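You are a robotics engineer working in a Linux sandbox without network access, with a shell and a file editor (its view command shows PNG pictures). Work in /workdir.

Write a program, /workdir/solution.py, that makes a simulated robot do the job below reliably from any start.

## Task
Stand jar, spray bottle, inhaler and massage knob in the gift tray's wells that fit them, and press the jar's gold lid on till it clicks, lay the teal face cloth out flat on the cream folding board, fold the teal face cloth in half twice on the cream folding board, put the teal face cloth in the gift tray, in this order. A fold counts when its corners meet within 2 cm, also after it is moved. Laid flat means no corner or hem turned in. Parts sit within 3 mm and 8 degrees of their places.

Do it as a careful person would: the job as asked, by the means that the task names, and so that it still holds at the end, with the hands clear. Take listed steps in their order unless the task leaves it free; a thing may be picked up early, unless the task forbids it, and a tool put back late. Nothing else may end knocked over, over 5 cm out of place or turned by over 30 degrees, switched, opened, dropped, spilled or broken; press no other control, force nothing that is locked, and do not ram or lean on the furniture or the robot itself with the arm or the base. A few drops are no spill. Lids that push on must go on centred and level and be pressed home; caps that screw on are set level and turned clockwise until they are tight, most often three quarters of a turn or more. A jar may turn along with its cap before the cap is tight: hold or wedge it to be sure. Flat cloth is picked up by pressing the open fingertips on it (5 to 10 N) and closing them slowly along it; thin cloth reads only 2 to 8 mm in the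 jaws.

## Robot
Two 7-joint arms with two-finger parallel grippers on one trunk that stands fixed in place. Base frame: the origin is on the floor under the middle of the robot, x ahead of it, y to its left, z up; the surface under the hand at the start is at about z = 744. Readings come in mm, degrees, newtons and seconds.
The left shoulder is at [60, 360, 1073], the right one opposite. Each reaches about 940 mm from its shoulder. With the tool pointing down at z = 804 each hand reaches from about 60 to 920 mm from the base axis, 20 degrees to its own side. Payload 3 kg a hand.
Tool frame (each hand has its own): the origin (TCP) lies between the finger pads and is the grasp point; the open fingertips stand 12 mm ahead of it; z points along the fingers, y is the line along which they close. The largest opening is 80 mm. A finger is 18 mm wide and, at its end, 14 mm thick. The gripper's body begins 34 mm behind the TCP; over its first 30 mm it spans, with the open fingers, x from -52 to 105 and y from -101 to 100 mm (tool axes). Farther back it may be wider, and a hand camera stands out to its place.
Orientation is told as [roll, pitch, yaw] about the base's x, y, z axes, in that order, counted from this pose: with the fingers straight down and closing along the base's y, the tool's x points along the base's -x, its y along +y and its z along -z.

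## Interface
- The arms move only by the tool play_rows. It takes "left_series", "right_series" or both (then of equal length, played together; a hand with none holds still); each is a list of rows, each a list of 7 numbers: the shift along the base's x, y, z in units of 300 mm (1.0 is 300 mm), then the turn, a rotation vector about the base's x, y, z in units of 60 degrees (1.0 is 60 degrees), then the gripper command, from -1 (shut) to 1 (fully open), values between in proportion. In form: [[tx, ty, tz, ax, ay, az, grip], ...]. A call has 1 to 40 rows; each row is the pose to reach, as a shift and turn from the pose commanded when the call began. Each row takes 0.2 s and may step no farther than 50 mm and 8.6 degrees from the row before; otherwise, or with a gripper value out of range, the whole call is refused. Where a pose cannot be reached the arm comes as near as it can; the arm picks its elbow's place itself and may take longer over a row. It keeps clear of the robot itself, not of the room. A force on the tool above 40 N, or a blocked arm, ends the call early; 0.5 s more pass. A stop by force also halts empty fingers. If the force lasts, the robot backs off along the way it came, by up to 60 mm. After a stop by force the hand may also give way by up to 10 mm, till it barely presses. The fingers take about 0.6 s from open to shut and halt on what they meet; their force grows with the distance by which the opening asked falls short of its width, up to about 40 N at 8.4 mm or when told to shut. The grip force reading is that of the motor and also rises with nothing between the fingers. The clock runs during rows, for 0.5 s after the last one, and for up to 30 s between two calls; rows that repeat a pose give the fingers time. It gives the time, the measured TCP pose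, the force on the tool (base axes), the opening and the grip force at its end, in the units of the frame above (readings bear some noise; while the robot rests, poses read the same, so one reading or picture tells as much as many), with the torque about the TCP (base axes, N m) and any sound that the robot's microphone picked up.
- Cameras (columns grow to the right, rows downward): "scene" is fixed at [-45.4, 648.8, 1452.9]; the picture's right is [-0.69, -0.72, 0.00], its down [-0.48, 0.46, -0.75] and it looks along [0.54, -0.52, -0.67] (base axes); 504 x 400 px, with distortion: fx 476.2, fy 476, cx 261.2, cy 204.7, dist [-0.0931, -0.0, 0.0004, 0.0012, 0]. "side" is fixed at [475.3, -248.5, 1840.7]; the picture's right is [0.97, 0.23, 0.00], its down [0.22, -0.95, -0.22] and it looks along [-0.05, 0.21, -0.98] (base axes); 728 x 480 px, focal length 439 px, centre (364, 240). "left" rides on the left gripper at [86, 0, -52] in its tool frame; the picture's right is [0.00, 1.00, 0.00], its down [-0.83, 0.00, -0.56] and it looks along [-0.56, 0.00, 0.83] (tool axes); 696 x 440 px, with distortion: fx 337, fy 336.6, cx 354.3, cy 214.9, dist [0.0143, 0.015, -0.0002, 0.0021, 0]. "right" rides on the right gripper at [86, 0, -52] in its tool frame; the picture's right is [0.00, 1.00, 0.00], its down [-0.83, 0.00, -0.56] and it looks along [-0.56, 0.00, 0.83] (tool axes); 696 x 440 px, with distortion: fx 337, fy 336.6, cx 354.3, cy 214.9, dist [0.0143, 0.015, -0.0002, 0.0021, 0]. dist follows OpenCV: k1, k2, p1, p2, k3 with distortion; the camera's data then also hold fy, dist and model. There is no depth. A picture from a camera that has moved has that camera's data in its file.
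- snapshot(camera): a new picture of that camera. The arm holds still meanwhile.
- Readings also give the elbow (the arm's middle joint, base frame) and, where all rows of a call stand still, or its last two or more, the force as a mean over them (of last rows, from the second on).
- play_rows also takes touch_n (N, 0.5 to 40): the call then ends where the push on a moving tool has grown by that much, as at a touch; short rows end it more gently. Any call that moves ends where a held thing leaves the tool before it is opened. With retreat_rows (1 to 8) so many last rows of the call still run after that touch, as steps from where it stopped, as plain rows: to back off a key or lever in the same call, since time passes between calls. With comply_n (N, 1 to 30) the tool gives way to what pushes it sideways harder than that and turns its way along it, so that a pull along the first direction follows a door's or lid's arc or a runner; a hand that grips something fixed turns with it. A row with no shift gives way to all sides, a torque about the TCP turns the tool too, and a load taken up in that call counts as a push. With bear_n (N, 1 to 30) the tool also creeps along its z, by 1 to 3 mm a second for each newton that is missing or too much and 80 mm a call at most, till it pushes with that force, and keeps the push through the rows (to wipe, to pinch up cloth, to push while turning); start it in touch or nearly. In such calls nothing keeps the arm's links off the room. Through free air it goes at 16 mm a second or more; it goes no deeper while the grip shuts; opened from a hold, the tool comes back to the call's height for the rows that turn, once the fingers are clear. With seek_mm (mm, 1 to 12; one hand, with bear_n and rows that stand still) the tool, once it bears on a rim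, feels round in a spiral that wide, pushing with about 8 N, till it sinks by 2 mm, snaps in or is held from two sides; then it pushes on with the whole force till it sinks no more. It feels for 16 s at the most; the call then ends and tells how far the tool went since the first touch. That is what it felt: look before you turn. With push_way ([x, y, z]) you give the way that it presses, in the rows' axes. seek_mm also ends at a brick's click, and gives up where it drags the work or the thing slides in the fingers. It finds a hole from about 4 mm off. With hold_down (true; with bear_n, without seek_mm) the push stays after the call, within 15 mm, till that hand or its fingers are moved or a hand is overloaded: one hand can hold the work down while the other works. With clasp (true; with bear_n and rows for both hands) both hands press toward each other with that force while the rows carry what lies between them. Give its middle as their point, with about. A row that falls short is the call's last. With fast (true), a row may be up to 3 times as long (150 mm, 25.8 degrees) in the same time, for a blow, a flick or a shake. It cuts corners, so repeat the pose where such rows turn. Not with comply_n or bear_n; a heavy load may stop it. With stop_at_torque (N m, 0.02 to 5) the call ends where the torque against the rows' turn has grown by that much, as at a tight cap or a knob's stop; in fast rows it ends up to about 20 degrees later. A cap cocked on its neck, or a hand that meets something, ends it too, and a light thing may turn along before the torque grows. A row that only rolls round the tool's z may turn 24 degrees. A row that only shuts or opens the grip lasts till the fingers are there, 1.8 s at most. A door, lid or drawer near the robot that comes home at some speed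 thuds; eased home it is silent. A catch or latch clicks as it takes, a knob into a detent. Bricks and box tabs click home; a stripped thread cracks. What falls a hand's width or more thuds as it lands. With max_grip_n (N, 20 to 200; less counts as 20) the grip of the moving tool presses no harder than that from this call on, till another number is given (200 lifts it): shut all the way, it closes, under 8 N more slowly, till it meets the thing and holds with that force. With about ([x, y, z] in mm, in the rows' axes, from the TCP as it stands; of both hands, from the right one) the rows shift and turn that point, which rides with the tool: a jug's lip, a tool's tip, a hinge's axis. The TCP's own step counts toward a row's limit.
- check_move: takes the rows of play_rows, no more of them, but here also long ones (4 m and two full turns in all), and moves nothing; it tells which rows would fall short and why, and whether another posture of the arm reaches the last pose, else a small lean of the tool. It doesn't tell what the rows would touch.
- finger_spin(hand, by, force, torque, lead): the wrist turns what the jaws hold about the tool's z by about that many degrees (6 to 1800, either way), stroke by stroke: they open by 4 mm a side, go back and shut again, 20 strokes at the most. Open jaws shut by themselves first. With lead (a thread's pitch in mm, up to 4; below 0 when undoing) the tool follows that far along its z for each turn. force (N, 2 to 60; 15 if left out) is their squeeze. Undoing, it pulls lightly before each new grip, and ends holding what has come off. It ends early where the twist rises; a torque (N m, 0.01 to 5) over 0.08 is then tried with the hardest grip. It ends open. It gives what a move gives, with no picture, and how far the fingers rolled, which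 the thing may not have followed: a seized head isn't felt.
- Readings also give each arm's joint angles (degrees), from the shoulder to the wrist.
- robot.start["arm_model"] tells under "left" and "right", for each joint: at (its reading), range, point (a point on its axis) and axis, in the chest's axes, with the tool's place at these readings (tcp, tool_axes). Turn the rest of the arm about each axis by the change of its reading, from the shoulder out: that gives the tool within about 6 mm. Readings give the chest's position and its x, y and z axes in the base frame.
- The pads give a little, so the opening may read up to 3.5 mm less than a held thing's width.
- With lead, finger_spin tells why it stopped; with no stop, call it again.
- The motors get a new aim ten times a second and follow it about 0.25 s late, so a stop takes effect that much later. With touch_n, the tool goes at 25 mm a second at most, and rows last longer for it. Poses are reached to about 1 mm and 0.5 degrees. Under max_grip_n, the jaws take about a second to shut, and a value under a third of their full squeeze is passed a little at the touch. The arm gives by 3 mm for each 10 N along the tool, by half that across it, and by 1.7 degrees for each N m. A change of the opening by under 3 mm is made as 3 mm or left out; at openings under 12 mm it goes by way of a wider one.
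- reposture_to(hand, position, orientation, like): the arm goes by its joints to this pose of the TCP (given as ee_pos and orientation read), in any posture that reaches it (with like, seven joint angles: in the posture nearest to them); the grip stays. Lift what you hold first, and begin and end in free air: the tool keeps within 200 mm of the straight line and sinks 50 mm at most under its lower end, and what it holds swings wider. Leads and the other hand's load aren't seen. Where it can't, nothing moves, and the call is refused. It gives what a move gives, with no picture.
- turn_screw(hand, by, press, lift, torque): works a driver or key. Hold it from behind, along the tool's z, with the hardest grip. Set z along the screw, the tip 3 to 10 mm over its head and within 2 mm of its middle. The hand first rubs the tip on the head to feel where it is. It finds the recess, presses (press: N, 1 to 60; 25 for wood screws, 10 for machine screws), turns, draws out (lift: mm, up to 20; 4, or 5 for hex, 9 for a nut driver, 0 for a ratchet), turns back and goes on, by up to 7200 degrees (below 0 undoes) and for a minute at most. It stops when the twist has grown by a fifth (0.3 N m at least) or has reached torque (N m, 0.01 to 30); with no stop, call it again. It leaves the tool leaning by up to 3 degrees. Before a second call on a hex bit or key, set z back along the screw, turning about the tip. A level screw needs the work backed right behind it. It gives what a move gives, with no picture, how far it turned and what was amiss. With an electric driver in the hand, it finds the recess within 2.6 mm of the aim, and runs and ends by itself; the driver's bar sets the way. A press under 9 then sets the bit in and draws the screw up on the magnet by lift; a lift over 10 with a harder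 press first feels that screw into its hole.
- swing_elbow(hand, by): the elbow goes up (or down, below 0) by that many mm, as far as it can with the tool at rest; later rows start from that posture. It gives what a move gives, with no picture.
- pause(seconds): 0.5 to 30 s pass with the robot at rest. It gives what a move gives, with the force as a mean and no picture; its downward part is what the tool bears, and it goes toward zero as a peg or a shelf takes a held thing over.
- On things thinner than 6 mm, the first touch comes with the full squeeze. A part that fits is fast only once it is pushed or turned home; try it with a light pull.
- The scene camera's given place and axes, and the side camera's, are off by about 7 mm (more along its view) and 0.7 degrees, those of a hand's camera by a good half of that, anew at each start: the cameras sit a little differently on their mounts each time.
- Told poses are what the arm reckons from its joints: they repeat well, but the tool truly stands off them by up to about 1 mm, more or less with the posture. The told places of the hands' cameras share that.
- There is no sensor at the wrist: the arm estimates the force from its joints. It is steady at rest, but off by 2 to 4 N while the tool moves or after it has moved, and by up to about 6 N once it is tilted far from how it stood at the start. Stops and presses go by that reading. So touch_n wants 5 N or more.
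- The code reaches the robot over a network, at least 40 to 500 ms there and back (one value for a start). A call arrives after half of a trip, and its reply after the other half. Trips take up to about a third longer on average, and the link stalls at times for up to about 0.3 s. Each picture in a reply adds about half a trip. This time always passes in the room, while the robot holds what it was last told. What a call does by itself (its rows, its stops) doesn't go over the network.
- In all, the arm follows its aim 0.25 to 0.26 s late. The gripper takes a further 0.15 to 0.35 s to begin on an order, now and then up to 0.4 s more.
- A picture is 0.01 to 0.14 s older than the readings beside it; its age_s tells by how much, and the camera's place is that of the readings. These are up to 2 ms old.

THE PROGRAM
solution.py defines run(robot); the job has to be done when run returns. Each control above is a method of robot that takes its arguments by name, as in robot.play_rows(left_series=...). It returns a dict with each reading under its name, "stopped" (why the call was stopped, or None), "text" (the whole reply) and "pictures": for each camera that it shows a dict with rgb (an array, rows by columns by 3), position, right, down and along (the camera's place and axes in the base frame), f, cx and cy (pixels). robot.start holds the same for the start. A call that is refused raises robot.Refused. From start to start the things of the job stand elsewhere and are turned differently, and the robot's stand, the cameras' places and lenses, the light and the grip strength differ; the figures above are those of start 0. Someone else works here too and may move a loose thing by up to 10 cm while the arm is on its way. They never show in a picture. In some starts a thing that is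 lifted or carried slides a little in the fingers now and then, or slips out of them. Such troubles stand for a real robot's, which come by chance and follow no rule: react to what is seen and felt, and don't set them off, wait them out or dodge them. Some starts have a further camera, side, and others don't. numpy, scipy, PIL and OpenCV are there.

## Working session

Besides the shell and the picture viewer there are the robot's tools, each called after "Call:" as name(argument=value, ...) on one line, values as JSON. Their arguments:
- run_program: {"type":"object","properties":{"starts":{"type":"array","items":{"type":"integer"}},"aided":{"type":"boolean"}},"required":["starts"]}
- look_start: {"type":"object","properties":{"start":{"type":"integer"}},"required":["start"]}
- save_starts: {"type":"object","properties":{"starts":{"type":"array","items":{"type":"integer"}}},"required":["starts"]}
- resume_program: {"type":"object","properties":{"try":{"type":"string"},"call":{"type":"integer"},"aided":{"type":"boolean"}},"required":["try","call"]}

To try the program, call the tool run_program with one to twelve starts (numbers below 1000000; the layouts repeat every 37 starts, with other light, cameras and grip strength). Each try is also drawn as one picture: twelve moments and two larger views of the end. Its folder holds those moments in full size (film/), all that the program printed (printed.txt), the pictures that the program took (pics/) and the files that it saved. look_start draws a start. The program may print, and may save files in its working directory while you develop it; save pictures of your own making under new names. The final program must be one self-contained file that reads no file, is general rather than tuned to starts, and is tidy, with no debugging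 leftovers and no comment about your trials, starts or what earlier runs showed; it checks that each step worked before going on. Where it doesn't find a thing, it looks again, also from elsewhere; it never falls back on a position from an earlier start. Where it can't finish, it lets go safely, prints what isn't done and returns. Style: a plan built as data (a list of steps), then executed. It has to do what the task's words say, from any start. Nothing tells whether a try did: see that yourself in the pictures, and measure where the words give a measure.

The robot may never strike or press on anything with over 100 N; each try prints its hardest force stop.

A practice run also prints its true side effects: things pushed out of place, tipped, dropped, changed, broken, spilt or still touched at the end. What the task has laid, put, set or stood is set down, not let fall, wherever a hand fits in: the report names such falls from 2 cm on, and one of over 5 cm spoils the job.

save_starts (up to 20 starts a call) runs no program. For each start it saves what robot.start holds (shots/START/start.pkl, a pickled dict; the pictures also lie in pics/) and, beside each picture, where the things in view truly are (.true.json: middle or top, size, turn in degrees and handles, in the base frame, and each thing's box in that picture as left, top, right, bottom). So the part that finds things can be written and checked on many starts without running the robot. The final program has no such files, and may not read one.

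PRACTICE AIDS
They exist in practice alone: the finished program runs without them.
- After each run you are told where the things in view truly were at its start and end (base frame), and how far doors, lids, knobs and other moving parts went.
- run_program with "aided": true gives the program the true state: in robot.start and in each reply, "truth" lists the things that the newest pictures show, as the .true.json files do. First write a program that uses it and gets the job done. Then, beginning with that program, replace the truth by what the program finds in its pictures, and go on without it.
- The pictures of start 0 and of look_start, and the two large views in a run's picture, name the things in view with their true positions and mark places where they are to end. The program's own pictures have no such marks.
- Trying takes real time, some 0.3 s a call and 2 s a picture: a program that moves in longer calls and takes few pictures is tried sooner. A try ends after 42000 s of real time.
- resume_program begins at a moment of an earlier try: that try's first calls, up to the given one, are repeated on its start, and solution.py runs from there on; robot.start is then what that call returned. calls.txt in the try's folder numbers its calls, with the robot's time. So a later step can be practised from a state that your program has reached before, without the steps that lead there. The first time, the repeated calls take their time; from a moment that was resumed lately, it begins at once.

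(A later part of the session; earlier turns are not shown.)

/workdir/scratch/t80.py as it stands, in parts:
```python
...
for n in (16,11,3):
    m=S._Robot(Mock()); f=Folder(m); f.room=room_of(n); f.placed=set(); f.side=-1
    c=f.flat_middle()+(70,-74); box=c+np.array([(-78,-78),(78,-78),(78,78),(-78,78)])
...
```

```bash
cd /workdir; sed -i 's/f=Folder(m)/f=S.Folder(m)/' scratch/t80.py; python3 scratch/t80.py 2>&1 | tail -20
```

```text
TOW 0 0 l [  0.   0. -12.] w 12 shot 5 pinch [[0, 0, 0, 0], [0, 0, 0, 0]] before [[-3, -6, -9], [-4, -8, -12]] after [[-3, -6, -9], [-4, -8, -12]] T 15 15 landed [0. 0.]
STROKE 3 z 754.0 [0, 0, 0] d [ 9. 12.] moved [[0, 0, 0, 0], [0, 0, 0, 0]] after [[-3, -6, -9], [-4, -8, -12]] T 15 15 # 15
STROKE 7 z 754.0 [0, 0, 0] d [ 9. 12.] moved [[0, 0, 0, 0], [0, 0, 0, 0]] after [[-3, -6, -9], [-4, -8, -12]] T 15 15 # 20
TOW 1 1 l [  0.   0. -14.] w 12 shot 26 pinch [[0, 0, 0, 0], [0, 0, 0, 0]] before [[-3, -6, -9], [-4, -8, -12]] after [[-3, -6, -9], [-4, -8, -12]] T 15 15 landed [0. 0.]
TOW 2 0 r [  5. -21. -13.] w 12 shot 130 pinch [[0, 0, 0, 0], [0, 0, 0, 0]] before [[-3, -6, -9], [-4, -8, -12]] after [[-3, -6, -9], [-4, -8, -12]] T 15 15 landed [0. 0.]
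STROKE 3 z 754.0 [0, 0, 0] d [ 9. 12.] moved [[0, 0, 0, 0], [0, 0, 0, 0]] after [[-3, -6, -9], [-4, -8, -12]] T 15 15 # 140
STROKE 7 z 754.0 [0, 0, 0] d [ 9. 12.] moved [[0, 0, 0, 0], [0, 0, 0, 0]] after [[-3, -6, -9], [-4, -8, -12]] T 15 15 # 145
TOW 3 1 r [  5. -21. -13.] w 12 shot 151 pinch [[0, 0, 0, 0], [0, 0, 0, 0]] before [[-3, -6, -9], [-4, -8, -12]] after [[-3, -6, -9], [-4, -8, -12]] T 15 15 landed [0. 0.]
TOW 0 0 l [  5. -21. -13.] w 12 shot 255 pinch [[0, 0, 0, 0], [0, 0, 0, 0]] before [[-3, -6, -9], [-4, -8, -12]] after [[-3, -6, -9], [-4, -8, -12]] T 15 15 landed [0. 0.]
STROKE 3 z 754.0 [0, 0, 0] d [ 9. 12.] moved [[0, 0, 0, 0], [0, 0, 0, 0]] after [[-3, -6, -9], [-4, -8, -12]] T 15 15 # 267
STROKE 7 z 754.0 [0, 0, 0] d [ 9. 12.] moved [[0, 0, 0, 0], [0, 0, 0, 0]] after [[-3, -6, -9], [-4, -8, -12]] T 15 15 # 272
TOW 1 1 l [  3. -12. -14.] w 12 shot 279 pinch [[0, 0, 0, 0], [0, 0, 0, 0]] before [[-3, -6, -9], [-4, -8, -12]] after [[-3, -6, -9], [-4, -8, -12]] T 15 15 landed [0. 0.]
```

Call:
run_program(starts=[53,48,40,59,28,64,21,44,52,63,38,49], aided=true)

```text
start 53: the program ran to its end; ended at 763 s after 301 calls; force stops 0; side effects: gift cloth is still touched; picture: runs/042_start53/film.png
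truly, at the start (base frame, mm): brown gift tray middle [573.0, 6.0, 755.0], turned -93.0 degrees; green balm jar middle [636.0, 685.0, 759.0], turned 16.0 degrees; sealed spray bottle middle [638.0, 775.0, 779.0], turned -116.0 degrees; white inhaler stick middle [587.0, 623.0, 773.0], turned -24.0 degrees; wooden massage knob middle [483.0, 560.0, 769.0], turned 67.0 degrees; gold lid middle [655.0, 594.0, 748.0], turned 138.0 degrees; teal face cloth middle [374.0, 666.0, 764.0], its own corners [[455.0, 710.0, 743.0], [388.0, 606.0, 743.0], [336.0, 548.0, 754.0], [437.0, 765.0, 743.0]], 24% lying open; cream folding board top [522.0, 325.0, 744.0], turned -90.0 degrees; gift tray top [541.0, 8.0, 744.0], turned -93.0 degrees; blue spray box middle [375.0, -235.0, 781.0], turned 0.0 degrees; purple roll-on box middle [379.0, -303.0, 781.0], turned 0.0 degrees
truly, at the end (base frame, mm): brown gift tray middle [573.0, 6.0, 755.0], turned -93.0 degrees; green balm jar middle [636.0, 685.0, 759.0], turned 16.0 degrees; sealed spray bottle middle [638.0, 775.0, 779.0], turned -116.0 degrees; white inhaler stick middle [587.0, 623.0, 773.0], turned -24.0 degrees; wooden massage knob middle [483.0, 560.0, 769.0], turned 67.0 degrees; gold lid middle [655.0, 594.0, 748.0], turned 138.0 degrees; teal face cloth middle [493.0, 364.0, 754.0], its own corners [[445.0, 399.0, 747.0], [453.0, 555.0, 759.0], [350.0, 330.0, 747.0], [538.0, 177.0, 749.0]], 59% lying open; cream folding board top [522.0, 325.0, 744.0], turned -90.0 degrees; gift tray top [541.0, 8.0, 744.0], turned -93.0 degrees; blue spray box middle [375.0, -235.0, 781.0], turned 0.0 degrees
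truly, parts that move: small brown order carton left top flap turns from 90 (shut) to 0 (open) degrees: 0 at the start, 0 to 0 on the way, 0 at the end
^^^^^^^^^^^^^^^^^^^^^^^^^^^^^^^^^^^^^^^^^^^^^^
  File "solution.py", line 2254, in call
    if r.get('clock', 0) > _last.get('limit', 1400): raise KeyboardInterrupt('time limit')
                                                     ^^^^^^^^^^^^^^^^^^^^^^^^^^^^^^^^^^^^^
KeyboardInterrupt: time limit

start 48: the program ran to its end; ended at 760 s after 288 calls; force stops 0; side effects: none; picture: runs/042_start48/film.png
truly, at the start (base frame, mm): brown gift tray middle [695.0, -301.0, 755.0], turned 81.0 degrees; green balm jar middle [820.0, 344.0, 759.0], turned 132.0 degrees; sealed spray bottle middle [818.0, 413.0, 779.0], turned 176.0 degrees; white inhaler stick middle [879.0, 280.0, 773.0], turned 109.0 degrees; wooden massage knob middle [700.0, 302.0, 769.0], turned 8.0 degrees; gold lid middle [908.0, 390.0, 748.0], turned 160.0 degrees; teal face cloth middle [593.0, 395.0, 767.0], its own corners [[674.0, 445.0, 753.0], [611.0, 327.0, 743.0], [529.0, 328.0, 763.0], [632.0, 498.0, 743.0]], 22% lying open; cream folding board top [722.0, 25.0, 744.0], turned -90.0 degrees; gift tray top [727.0, -306.0, 744.0], turned 81.0 degrees; open bottle of rub middle [315.0, 694.0, 771.0], turned 98.0 degrees; open bottle of rub middle [315.0, 636.0, 771.0], turned -43.0 degrees; open bottle of rub middle [375.0, 694.0, 771.0], turned 145.0 degrees; open bottle of rub middle [375.0, 636.0, 771.0], turned 4.0 degrees; open bottle of rub middle [435.0, 694.0, 771.0], turned -168.0 degrees; small blue tray middle [375.0, 665.0, 747.0], turned -90.0 degrees; open bottle of rub middle [435.0, 636.0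, 771.0], turned 51.0 degrees
truly, at the end (base frame, mm): brown gift tray middle [695.0, -301.0, 755.0], turned 81.0 degrees; green balm jar middle [820.0, 344.0, 759.0], turned 132.0 degrees; sealed spray bottle middle [818.0, 413.0, 779.0], turned 176.0 degrees; white inhaler stick middle [879.0, 280.0, 773.0], turned 109.0 degrees; wooden massage knob middle [700.0, 302.0, 769.0], turned 8.0 degrees; gold lid middle [908.0, 390.0, 748.0], turned 160.0 degrees; teal face cloth middle [777.0, -7.0, 757.0], its own corners [[854.0, -75.0, 755.0], [849.0, -80.0, 760.0], [859.0, -59.0, 764.0], [841.0, -75.0, 748.0]], 26% lying open; cream folding board top [722.0, 25.0, 744.0], turned -90.0 degrees; gift tray top [727.0, -306.0, 744.0], turned 81.0 degrees; open bottle of rub middle [315.0, 636.0, 771.0], turned -43.0 degrees; open bottle of rub middle [375.0, 636.0, 771.0], turned 4.0 degrees; open bottle of rub middle [435.0, 636.0, 771.0], turned 51.0 degrees; open bottle of rub middle [315.0, 694.0, 771.0], turned 98.0 degrees; open bottle of rub middle [375.0, 694.0, 771.0], turned 145.0 degrees; small blue tray middle [375.0, 665.0, 747.0], turned -90.0 degrees; open bottle of rub middle [435.0, 694.0, 771.0], turned -168.0 degrees
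^^^^^^^^^^^^^^^^^^^^^^^^^^^^^^^^^^^^^^^^^^^^^^
  File "solution.py", line 2254, in call
    if r.get('clock', 0) > _last.get('limit', 1400): raise KeyboardInterrupt('time limit')
                                                     ^^^^^^^^^^^^^^^^^^^^^^^^^^^^^^^^^^^^^
KeyboardInterrupt: time limit

start 40: the program ran to its end; ended at 762 s after 308 calls; force stops 0; side effects: gift cloth is still touched; picture: runs/042_start40/film.png
truly, at the start (base frame, mm): brown gift tray middle [644.0, -245.0, 755.0], turned -75.0 degrees; green balm jar middle [847.0, 499.0, 759.0], turned -37.0 degrees; sealed spray bottle middle [818.0, 312.0, 779.0], turned 72.0 degrees; white inhaler stick middle [700.0, 519.0, 773.0], turned -82.0 degrees; wooden massage knob middle [721.0, 410.0, 769.0], turned -103.0 degrees; gold lid middle [821.0, 424.0, 748.0], turned -75.0 degrees; teal face cloth middle [533.0, 404.0, 767.0], its own corners [[615.0, 449.0, 745.0], [552.0, 344.0, 743.0], [474.0, 334.0, 774.0], [552.0, 525.0, 744.0]], 21% lying open; cream folding board top [672.0, 75.0, 744.0], turned -90.0 degrees; gift tray top [612.0, -253.0, 744.0], turned -75.0 degrees; open bottle of rub middle [385.0, 686.0, 771.0], turned 51.0 degrees; open bottle of rub middle [325.0, 686.0, 771.0], turned 4.0 degrees
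truly, at the end (base frame, mm): brown gift tray middle [644.0, -245.0, 755.0], turned -75.0 degrees; green balm jar middle [847.0, 499.0, 759.0], turned -37.0 degrees; sealed spray bottle middle [818.0, 312.0, 779.0], turned 72.0 degrees; white inhaler stick middle [700.0, 519.0, 773.0], turned -82.0 degrees; wooden massage knob middle [721.0, 410.0, 769.0], turned -103.0 degrees; gold lid middle [821.0, 424.0, 748.0], turned -75.0 degrees; teal face cloth middle [699.0, 104.0, 757.0], its own corners [[566.0, 140.0, 808.0], [763.0, 239.0, 761.0], [607.0, 129.0, 762.0], [764.0, -47.0, 762.0]], 36% lying open; cream folding board top [672.0, 75.0, 744.0], turned -90.0 degrees; gift tray top [612.0, -253.0, 744.0], turned -75.0 degrees
^^^^^^^^^^^^^^^^^^^^^^^^^^^^^^^^^^^^^^^^^^^^^^
  File "solution.py", line 2254, in call
    if r.get('clock', 0) > _last.get('limit', 1400): raise KeyboardInterrupt('time limit')
                                                     ^^^^^^^^^^^^^^^^^^^^^^^^^^^^^^^^^^^^^
KeyboardInterrupt: time limit

start 59: the program ran to its end; ended at 761 s after 296 calls; force stops 0; side effects: gift cloth is still touched; picture: runs/042_start59/film.png
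truly, at the start (base frame, mm): brown gift tray middle [712.0, -238.0, 755.0], turned -87.0 degrees; green balm jar middle [859.0, 283.0, 759.0], turned 44.0 degrees; sealed spray bottle middle [784.0, 277.0, 779.0], turned -133.0 degrees; white inhaler stick middle [780.0, 424.0, 773.0], turned 170.0 degrees; wooden massage knob middle [838.0, 494.0, 769.0], turned -148.0 degrees; gold lid middle [816.0, 359.0, 748.0], turned -159.0 degrees; teal face cloth middle [543.0, 451.0, 762.0], its own corners [[644.0, 469.0, 743.0], [559.0, 391.0, 743.0], [548.0, 336.0, 753.0], [572.0, 593.0, 750.0]], 26% lying open; cream folding board top [672.0, 75.0, 744.0], turned -90.0 degrees; gift tray top [680.0, -239.0, 744.0], turned -87.0 degrees; open bottle of rub middle [385.0, 686.0, 771.0], turned 51.0 degrees; open bottle of rub middle [325.0, 686.0, 771.0], turned 4.0 degrees
truly, at the end (base frame, mm): brown gift tray middle [712.0, -238.0, 755.0], turned -87.0 degrees; green balm jar middle [859.0, 283.0, 759.0], turned 44.0 degrees; sealed spray bottle middle [841.0, 242.0, 759.0], turned -148.0 degrees; white inhaler stick middle [780.0, 424.0, 773.0], turned 170.0 degrees; wooden massage knob middle [838.0, 494.0, 769.0], turned -148.0 degrees; gold lid middle [816.0, 359.0, 748.0], turned -159.0 degrees; teal face cloth middle [661.0, 97.0, 747.0], its own corners [[809.0, 245.0, 751.0], [812.0, -49.0, 747.0], [517.0, -54.0, 747.0], [513.0, 245.0, 745.0]], 100% lying open; cream folding board top [672.0, 75.0, 744.0], turned -90.0 degrees; gift tray top [680.0, -239.0, 744.0], turned -87.0 degrees; blue spray box middle [525.0, -485.0, 781.0], turned 0.0 degrees
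^^^^^^^^^^^^^^^^^^^^^^^^^^^^^^^^^^^^^^^^^^^^^^
  File "solution.py", line 2254, in call
    if r.get('clock', 0) > _last.get('limit', 1400): raise KeyboardInterrupt('time limit')
                                                     ^^^^^^^^^^^^^^^^^^^^^^^^^^^^^^^^^^^^^
KeyboardInterrupt: time limit

start 28: the program ran to its end; ended at 762 s after 309 calls; force stops 0; side effects: none; picture: runs/042_start28/film.png
truly, at the start (base frame, mm): brown gift tray middle [589.0, -294.0, 755.0], turned -85.0 degrees; green balm jar middle [757.0, 291.0, 759.0], turned -122.0 degrees; sealed spray bottle middle [829.0, 210.0, 779.0], turned 165.0 degrees; white inhaler stick middle [824.0, 282.0, 773.0], turned 121.0 degrees; wooden massage knob middle [603.0, 308.0, 769.0], turned -111.0 degrees; gold lid middle [680.0, 294.0, 748.0], turned -100.0 degrees; teal face cloth middle [460.0, 391.0, 758.0], its own corners [[562.0, 432.0, 743.0], [500.0, 326.0, 743.0], [450.0, 259.0, 745.0], [444.0, 460.0, 773.0]], 34% lying open; cream folding board top [622.0, 25.0, 744.0], turned -90.0 degrees; gift tray top [557.0, -297.0, 744.0], turned -85.0 degrees
truly, at the end (base frame, mm): brown gift tray middle [589.0, -294.0, 755.0], turned -85.0 degrees; green balm jar middle [757.0, 291.0, 759.0], turned -122.0 degrees; sealed spray bottle middle [829.0, 210.0, 779.0], turned 165.0 degrees; white inhaler stick middle [824.0, 282.0, 773.0], turned 121.0 degrees; wooden massage knob middle [603.0, 308.0, 769.0], turned -111.0 degrees; gold lid middle [678.0, 297.0, 748.0], turned -101.0 degrees; teal face cloth middle [671.0, 115.0, 756.0], its own corners [[744.0, 188.0, 753.0], [738.0, 192.0, 761.0], [739.0, 182.0, 770.0], [744.0, 183.0, 748.0]],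 27% lying open; cream folding board top [622.0, 25.0, 744.0], turned -90.0 degrees; gift tray top [557.0, -297.0, 744.0], turned -85.0 degrees; blue spray box middle [475.0, -535.0, 781.0], turned 0.0 degrees; purple roll-on box middle [479.0, -603.0, 781.0], turned 0.0 degrees; yellow balm box middle [475.0, -671.0, 781.0], turned 0.0 degrees; red inhaler box middle [479.0, -739.0, 781.0], turned 0.0 degrees
^^^^^^^^^^^^^^^^^^^^^^^^^^^^^^^^^^^^^^^^^^^^^^
  File "solution.py", line 2254, in call
    if r.get('clock', 0) > _last.get('limit', 1400): raise KeyboardInterrupt('time limit')
                                                     ^^^^^^^^^^^^^^^^^^^^^^^^^^^^^^^^^^^^^
KeyboardInterrupt: time limit

start 64: the program ran to its end; ended at 761 s after 323 calls; force stops 0; side effects: gift cloth is still touched; picture: runs/042_start64/film.png
truly, at the start (base frame, mm): brown gift tray middle [594.0, -11.0, 755.0], turned -83.0 degrees; green balm jar middle [604.0, 687.0, 759.0], turned -154.0 degrees; sealed spray bottle middle [717.0, 694.0, 779.0], turned 151.0 degrees; white inhaler stick middle [514.0, 553.0, 773.0], turned 110.0 degrees; wooden massage knob middle [662.0, 762.0, 769.0], turned 77.0 degrees; gold lid middle [708.0, 621.0, 748.0], turned 155.0 degrees; teal face cloth middle [444.0, 647.0, 763.0], its own corners [[536.0, 664.0, 743.0], [420.0, 588.0, 743.0], [415.0, 521.0, 743.0], [512.0, 718.0, 743.0]], 27% lying open; cream folding board top [572.0, 325.0, 744.0], turned -90.0 degrees; gift tray top [562.0, -15.0, 744.0], turned -83.0 degrees; open bottle of rub middle [165.0, 936.0, 771.0], turned -43.0 degrees; open bottle of rub middle [225.0, 936.0, 771.0], turned 4.0 degrees; open bottle of rub middle [285.0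, 936.0, 771.0], turned 51.0 degrees; small blue tray middle [225.0, 965.0, 747.0], turned -90.0 degrees; open bottle of rub middle [165.0, 994.0, 771.0], turned 98.0 degrees; open bottle of rub middle [225.0, 994.0, 771.0], turned 145.0 degrees; open bottle of rub middle [285.0, 994.0, 771.0], turned -168.0 degrees
truly, at the end (base frame, mm): brown gift tray middle [594.0, -11.0, 755.0], turned -83.0 degrees; green balm jar middle [604.0, 687.0, 759.0], turned -154.0 degrees; sealed spray bottle middle [717.0, 694.0, 779.0], turned 151.0 degrees; white inhaler stick middle [507.0, 597.0, 748.0], turned -167.0 degrees; wooden massage knob middle [662.0, 762.0, 769.0], turned 77.0 degrees; gold lid middle [708.0, 621.0, 748.0], turned 155.0 degrees; teal face cloth middle [577.0, 336.0, 749.0], its own corners [[488.0, 518.0, 747.0], [410.0, 230.0, 747.0], [694.0, 159.0, 747.0], [574.0, 422.0, 748.0]], 81% lying open; cream folding board top [572.0, 325.0, 744.0], turned -90.0 degrees; gift tray top [562.0, -15.0, 744.0], turned -83.0 degrees
truly, parts that move: small brown order carton left bottom flap turns from 90 (shut) to 0 (open) degrees: 0 at the start, 0 to 0 on the way, 0 at the end; small brown order carton left wall turns from 90 (shut) to 0 (open) degrees: 2 at the start, 2 to 2 on the way, 2 at the end; small brown order carton left top flap turns from 90 (shut) to 0 (open) degrees: 0 at the start, 0 to 0 on the way, 0 at the end
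^^^^^^^^^^^^^^^^^^^^^^^^^^^^^^^^^^^^^^^^^^^^^^
  File "solution.py", line 2254, in call
    if r.get('clock', 0) > _last.get('limit', 1400): raise KeyboardInterrupt('time limit')
                                                     ^^^^^^^^^^^^^^^^^^^^^^^^^^^^^^^^^^^^^
KeyboardInterrupt: time limit

start 21: the program ran to its end; ended at 763 s after 338 calls; force stops 1, the hardest at 40 N; side effects: none; picture: runs/042_start21/film.png
truly, at the start (base frame, mm): brown gift tray middle [566.0, -107.0, 755.0], turned -98.0 degrees; green balm jar middle [558.0, 520.0, 759.0], turned 70.0 degrees; sealed spray bottle middle [683.0, 507.0, 779.0], turned 165.0 degrees; white inhaler stick middle [541.0, 456.0, 773.0], turned -137.0 degrees; wooden massage knob middle [692.0, 438.0, 769.0], turned 110.0 degrees; gold lid middle [639.0, 656.0, 748.0], turned -175.0 degrees; teal face cloth middle [427.0, 588.0, 763.0], its own corners [[535.0, 597.0, 743.0], [437.0, 525.0, 743.0], [397.0, 480.0, 756.0], [488.0, 672.0, 743.0]], 27% lying open; cream folding board top [522.0, 225.0, 744.0], turned -90.0 degrees; gift tray top [534.0, -102.0, 744.0], turned -98.0 degrees
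truly, at the end (base frame, mm): brown gift tray middle [566.0, -107.0, 755.0], turned -98.0 degrees; green balm jar middle [558.0, 520.0, 759.0], turned 70.0 degrees; sealed spray bottle middle [683.0, 507.0, 779.0], turned 165.0 degrees; white inhaler stick middle [569.0, 478.0, 748.0], turned -54.0 degrees; wooden massage knob middle [692.0, 438.0, 769.0], turned 110.0 degrees; gold lid middle [639.0, 656.0, 748.0], turned -175.0 degrees; teal face cloth middle [574.0, 207.0, 752.0], its own corners [[643.0, 72.0, 758.0], [617.0, 352.0, 760.0], [555.0, 300.0, 754.0], [673.0, 66.0, 750.0]], 49% lying open; cream folding board top [522.0, 225.0, 744.0], turned -90.0 degrees; gift tray top [534.0, -102.0, 744.0], turned -98.0 degrees; yellow balm box middle [375.0, -471.0, 781.0], turned 0.0 degrees; red inhaler box middle [379.0, -539.0, 781.0], turned 0.0 degrees; purple roll-on box middle [379.0, -403.0, 781.0], turned 0.0 degrees; blue spray box middle [375.0, -335.0, 781.0], turned 0.0 degrees; small brown order carton left bottom flap middle [323.0, -690.0, 748.0], turned to 0.0 degrees (shut 90.0, open 0.0); carton leaflet middle [644.0, -485.0, 873.0], turned -90.0 degrees; small brown order carton left wall middle [410.0, -690.0, 748.0], turned to 2.0 degrees (shut 90.0, open 0.0)
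truly, parts that move: small brown order carton left bottom flap turns from 90 (shut) to 0 (open) degrees: 0 at the start, 0 to 0 on the way, 0 at the end; small brown order carton left wall turns from 90 (shut) to 0 (open) degrees: 2 at the start, 2 to 2 on the way, 2 at the end
^^^^^^^^^^^^^^^^^^^^^^^^^^^^^^^^^^^^^^^^^^^^^^
  File "solution.py", line 2254, in call
    if r.get('clock', 0) > _last.get('limit', 1400): raise KeyboardInterrupt('time limit')
                                                     ^^^^^^^^^^^^^^^^^^^^^^^^^^^^^^^^^^^^^
KeyboardInterrupt: time limit

start 44: the program ran to its end; ended at 761 s after 309 calls; force stops 0; side effects: none; picture: runs/042_start44/film.png
truly, at the start (base frame, mm): brown gift tray middle [650.0, -208.0, 755.0], turned 77.0 degrees; green balm jar middle [658.0, 467.0, 759.0], turned 133.0 degrees; sealed spray bottle middle [760.0, 340.0, 779.0], turned 83.0 degrees; white inhaler stick middle [758.0, 474.0, 773.0], turned 17.0 degrees; wooden massage knob middle [668.0, 548.0, 769.0], turned 27.0 degrees; gold lid middle [659.0, 357.0, 748.0], turned 39.0 degrees; teal face cloth middle [501.0, 465.0, 766.0], its own corners [[579.0, 514.0, 743.0], [509.0, 414.0, 744.0], [477.0, 349.0, 760.0], [530.0, 561.0, 743.0]], 24% lying open; cream folding board top [622.0, 125.0, 744.0], turned -90.0 degrees; gift tray top [682.0, -215.0, 744.0], turned 77.0 degrees; open bottle of rub middle [275.0, 736.0, 771.0], turned 4.0 degrees; open bottle of rub middle [215.0, 736.0, 771.0], turned -43.0 degrees; open bottle of rub middle [275.0, 794.0, 771.0], turned 145.0 degrees; open bottle of rub middle [215.0, 794.0, 771.0], turned 98.0 degrees; open bottle of rub middle [335.0, 736.0, 771.0], turned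 51.0 degrees; open bottle of rub middle [335.0, 794.0, 771.0], turned -168.0 degrees; small blue tray middle [275.0, 765.0, 747.0], turned -90.0 degrees
truly, at the end (base frame, mm): brown gift tray middle [650.0, -208.0, 755.0], turned 77.0 degrees; green balm jar middle [658.0, 467.0, 759.0], turned 133.0 degrees; sealed spray bottle middle [760.0, 340.0, 779.0], turned 83.0 degrees; white inhaler stick middle [758.0, 474.0, 773.0], turned 17.0 degrees; wooden massage knob middle [668.0, 548.0, 769.0], turned 27.0 degrees; gold lid middle [656.0, 392.0, 748.0], turned 31.0 degrees; teal face cloth middle [630.0, 300.0, 765.0], its own corners [[574.0, 374.0, 748.0], [573.0, 376.0, 743.0], [598.0, 348.0, 744.0], [561.0, 365.0, 762.0]], 21% lying open; cream folding board top [622.0, 125.0, 744.0], turned -90.0 degrees; gift tray top [682.0, -215.0, 744.0], turned 77.0 degrees; purple roll-on box middle [479.0, -503.0, 781.0], turned 0.0 degrees; blue spray box middle [475.0, -435.0, 781.0], turned 0.0 degrees; yellow balm box middle [475.0, -571.0, 781.0], turned 0.0 degrees; red inhaler box middle [479.0, -639.0, 781.0], turned 0.0 degrees
^^^^^^^^^^^^^^^^^^^^^^^^^^^^^^^^^^^^^^^^^^^^^^
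  File "solution.py", line 2254, in call
    if r.get('clock', 0) > _last.get('limit', 1400): raise KeyboardInterrupt('time limit')
                                                     ^^^^^^^^^^^^^^^^^^^^^^^^^^^^^^^^^^^^^
KeyboardInterrupt: time limit

start 52: the program ran to its end; ended at 766 s after 329 calls; force stops 0; side effects: gift cloth is still touched; picture: runs/042_start52/film.png
truly, at the start (base frame, mm): brown gift tray middle [622.0, -225.0, 755.0], turned 80.0 degrees; green balm jar middle [671.0, 528.0, 759.0], turned 26.0 degrees; sealed spray bottle middle [759.0, 534.0, 779.0], turned 23.0 degrees; white inhaler stick middle [601.0, 449.0, 773.0], turned -36.0 degrees; wooden massage knob middle [772.0, 382.0, 769.0], turned 133.0 degrees; gold lid middle [681.0, 423.0, 748.0], turned 89.0 degrees; teal face cloth middle [450.0, 458.0, 760.0], its own corners [[555.0, 475.0, 748.0], [478.0, 393.0, 743.0], [422.0, 336.0, 746.0], [491.0, 527.0, 771.0]], 31% lying open; cream folding board top [572.0, 125.0, 744.0], turned -90.0 degrees; gift tray top [654.0, -230.0, 744.0], turned 80.0 degrees
truly, at the end (base frame, mm): brown gift tray middle [622.0, -225.0, 755.0], turned 80.0 degrees; green balm jar middle [671.0, 528.0, 759.0], turned 26.0 degrees; sealed spray bottle middle [759.0, 534.0, 779.0], turned 23.0 degrees; white inhaler stick middle [601.0, 449.0, 773.0], turned -36.0 degrees; wooden massage knob middle [772.0, 382.0, 769.0], turned 133.0 degrees; gold lid middle [681.0, 423.0, 748.0], turned 89.0 degrees; teal face cloth middle [577.0, 155.0, 751.0], its own corners [[637.0, -25.0, 759.0], [636.0, 253.0, 760.0], [512.0, 332.0, 747.0], [461.0, 45.0, 747.0]], 70% lying open; cream folding board top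 [572.0, 125.0, 744.0], turned -90.0 degrees; gift tray top [654.0, -230.0, 744.0], turned 80.0 degrees
^^^^^^^^^^^^^^^^^^^^^^^^^^^^^^^^^^^^^^^^^^^^^^
  File "solution.py", line 2254, in call
    if r.get('clock', 0) > _last.get('limit', 1400): raise KeyboardInterrupt('time limit')
                                                     ^^^^^^^^^^^^^^^^^^^^^^^^^^^^^^^^^^^^^
KeyboardInterrupt: time limit

start 63: the program ran to its end; ended at 763 s after 327 calls; force stops 0; side effects: gift cloth is still touched; picture: runs/042_start63/film.png
truly, at the start (base frame, mm): brown gift tray middle [666.0, -44.0, 755.0], turned -89.0 degrees; green balm jar middle [558.0, 494.0, 759.0], turned -125.0 degrees; sealed spray bottle middle [643.0, 501.0, 779.0], turned -17.0 degrees; white inhaler stick middle [807.0, 584.0, 773.0], turned 27.0 degrees; wooden massage knob middle [741.0, 671.0, 769.0], turned -114.0 degrees; gold lid middle [772.0, 527.0, 748.0], turned -174.0 degrees; teal face cloth middle [568.0, 651.0, 764.0], its own corners [[659.0, 671.0, 746.0], [552.0, 589.0, 743.0], [548.0, 520.0, 743.0], [621.0, 747.0, 743.0]], 24% lying open; cream folding board top [672.0, 275.0, 744.0], turned -90.0 degrees; gift tray top [634.0, -44.0, 744.0], turned -89.0 degrees
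truly, at the end (base frame, mm): brown gift tray middle [666.0, -44.0, 755.0], turned -89.0 degrees; green balm jar middle [558.0, 494.0, 759.0], turned -125.0 degrees; sealed spray bottle middle [741.0, 543.0, 755.0], turned -19.0 degrees; white inhaler stick middle [807.0, 584.0, 773.0], turned 27.0 degrees; wooden massage knob middle [741.0, 671.0, 769.0], turned -114.0 degrees; gold lid middle [774.0, 526.0, 748.0], turned -175.0 degrees; teal face cloth middle [444.0, 316.0, 993.0], its own corners [[485.0, 491.0, 984.0], [440.0, 258.0, 1010.0], [443.0, 129.0, 1010.0], [497.0, 269.0, 986.0]], 28% lying open; cream folding board top [672.0, 275.0, 744.0], turned -90.0 degrees; gift tray top [634.0, -44.0, 744.0], turned -89.0 degrees
truly, parts that move: small brown order carton left bottom flap turns from 90 (shut) to 0 (open) degrees: 0 at the start, 0 to 0 on the way, 0 at the end; small brown order carton left wall turns from 90 (shut) to 0 (open) degrees: 2 at the start, 2 to 2 on the way, 2 at the end
^^^^^^^^^^^^^^^^^^^^^^^^^^^^^^^^^^^^^^^^^^^^^^
  File "solution.py", line 2254, in call
    if r.get('clock', 0) > _last.get('limit', 1400): raise KeyboardInterrupt('time limit')
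                                                     ^^^^^^^^^^^^^^^^^^^^^^^^^^^^^^^^^^^^^
KeyboardInterrupt: time limit

start 38: the program ran to its end; ended at 763 s after 263 calls; force stops 0; side effects: none; picture: runs/042_start38/film.png
truly, at the start (base frame, mm): brown gift tray middle [689.0, -291.0, 755.0], turned -91.0 degrees; green balm jar middle [891.0, 276.0, 759.0], turned -138.0 degrees; sealed spray bottle middle [798.0, 362.0, 779.0], turned -75.0 degrees; white inhaler stick middle [810.0, 261.0, 773.0], turned 42.0 degrees; wooden massage knob middle [923.0, 364.0, 769.0], turned 65.0 degrees; gold lid middle [751.0, 250.0, 748.0], turned -129.0 degrees; teal face cloth middle [579.0, 388.0, 765.0], its own corners [[666.0, 423.0, 743.0], [584.0, 329.0, 743.0], [652.0, 299.0, 743.0], [576.0, 499.0, 746.0]], 25% lying open; cream folding board top [722.0, 25.0, 744.0], turned -90.0 degrees; gift tray top [656.0, -290.0, 744.0], turned -91.0 degrees; open bottle of rub middle [435.0, 636.0, 771.0], turned 51.0 degrees
truly, at the end (base frame, mm): brown gift tray middle [689.0, -291.0, 755.0], turned -91.0 degrees; green balm jar middle [891.0, 276.0, 759.0], turned -138.0 degrees; sealed spray bottle middle [798.0, 362.0, 779.0], turned -75.0 degrees; white inhaler stick middle [839.0, 264.0, 748.0], turned 50.0 degrees; wooden massage knob middle [923.0, 364.0, 769.0], turned 65.0 degrees; gold lid middle [760.0, 294.0, 748.0], turned -126.0 degrees; teal face cloth middle [814.0, 104.0, 757.0], its own corners [[904.0, 160.0, 747.0], [885.0, 160.0, 769.0], [889.0, 168.0, 760.0], [893.0, 173.0, 754.0]], 27% lying open; cream folding board top [722.0, 25.0, 744.0], turned -90.0 degrees; gift tray top [656.0, -290.0,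 744.0], turned -91.0 degrees; blue spray box middle [575.0, -535.0, 781.0], turned 0.0 degrees; purple roll-on box middle [579.0, -603.0, 781.0], turned 0.0 degrees; yellow balm box middle [575.0, -671.0, 781.0], turned 0.0 degrees
^^^^^^^^^^^^^^^^^^^^^^^^^^^^^^^^^^^^^^^^^^^^^^
  File "solution.py", line 2254, in call
    if r.get('clock', 0) > _last.get('limit', 1400): raise KeyboardInterrupt('time limit')
                                                     ^^^^^^^^^^^^^^^^^^^^^^^^^^^^^^^^^^^^^
KeyboardInterrupt: time limit

start 49: the program ran to its end; ended at 763 s after 289 calls; force stops 0; side effects: none; picture: runs/042_start49/film.png
truly, at the start (base frame, mm): brown gift tray middle [674.0, -153.0, 755.0], turned 98.0 degrees; green balm jar middle [810.0, 601.0, 759.0], turned 171.0 degrees; sealed spray bottle middle [746.0, 639.0, 779.0], turned 17.0 degrees; white inhaler stick middle [661.0, 605.0, 773.0], turned 46.0 degrees; wooden massage knob middle [764.0, 488.0, 769.0], turned 138.0 degrees; gold lid middle [759.0, 398.0, 748.0], turned -117.0 degrees; teal face cloth middle [554.0, 503.0, 766.0], its own corners [[649.0, 515.0, 753.0], [546.0, 440.0, 743.0], [502.0, 375.0, 757.0], [591.0, 614.0, 747.0]], 23% lying open; cream folding board top [672.0, 175.0, 744.0], turned -90.0 degrees; gift tray top [707.0, -148.0, 744.0], turned 98.0 degrees; open bottle of rub middle [265.0, 786.0, 771.0], turned -43.0 degrees; open bottle of rub middle [265.0, 844.0, 771.0], turned 98.0 degrees; open bottle of rub middle [325.0, 786.0, 771.0], turned 4.0 degrees; open bottle of rub middle [325.0, 844.0, 771.0], turned 145.0 degrees; open bottle of rub middle [385.0, 786.0, 771.0], turned 51.0 degrees; small blue tray middle [325.0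, 815.0, 747.0], turned -90.0 degrees; open bottle of rub middle [385.0, 844.0, 771.0], turned -168.0 degrees
truly, at the end (base frame, mm): brown gift tray middle [674.0, -153.0, 755.0], turned 98.0 degrees; green balm jar middle [810.0, 601.0, 759.0], turned 171.0 degrees; sealed spray bottle middle [746.0, 639.0, 779.0], turned 17.0 degrees; white inhaler stick middle [661.0, 605.0, 773.0], turned 46.0 degrees; wooden massage knob middle [764.0, 488.0, 769.0], turned 138.0 degrees; gold lid middle [759.0, 398.0, 748.0], turned -117.0 degrees; teal face cloth middle [656.0, 176.0, 747.0], its own corners [[510.0, 327.0, 748.0], [512.0, 30.0, 756.0], [805.0, 28.0, 752.0], [805.0, 321.0, 747.0]], 100% lying open; cream folding board top [672.0, 175.0, 744.0], turned -90.0 degrees; gift tray top [707.0, -148.0, 744.0], turned 98.0 degrees; blue spray box middle [525.0, -385.0, 781.0], turned 0.0 degrees
^^^^^^^^^^^^^^^^^^^^^^^^^^^^^^^^^^^^^^^^^^^^^^
  File "solution.py", line 2254, in call
    if r.get('clock', 0) > _last.get('limit', 1400): raise KeyboardInterrupt('time limit')
                                                     ^^^^^^^^^^^^^^^^^^^^^^^^^^^^^^^^^^^^^
KeyboardInterrupt: time limit
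```

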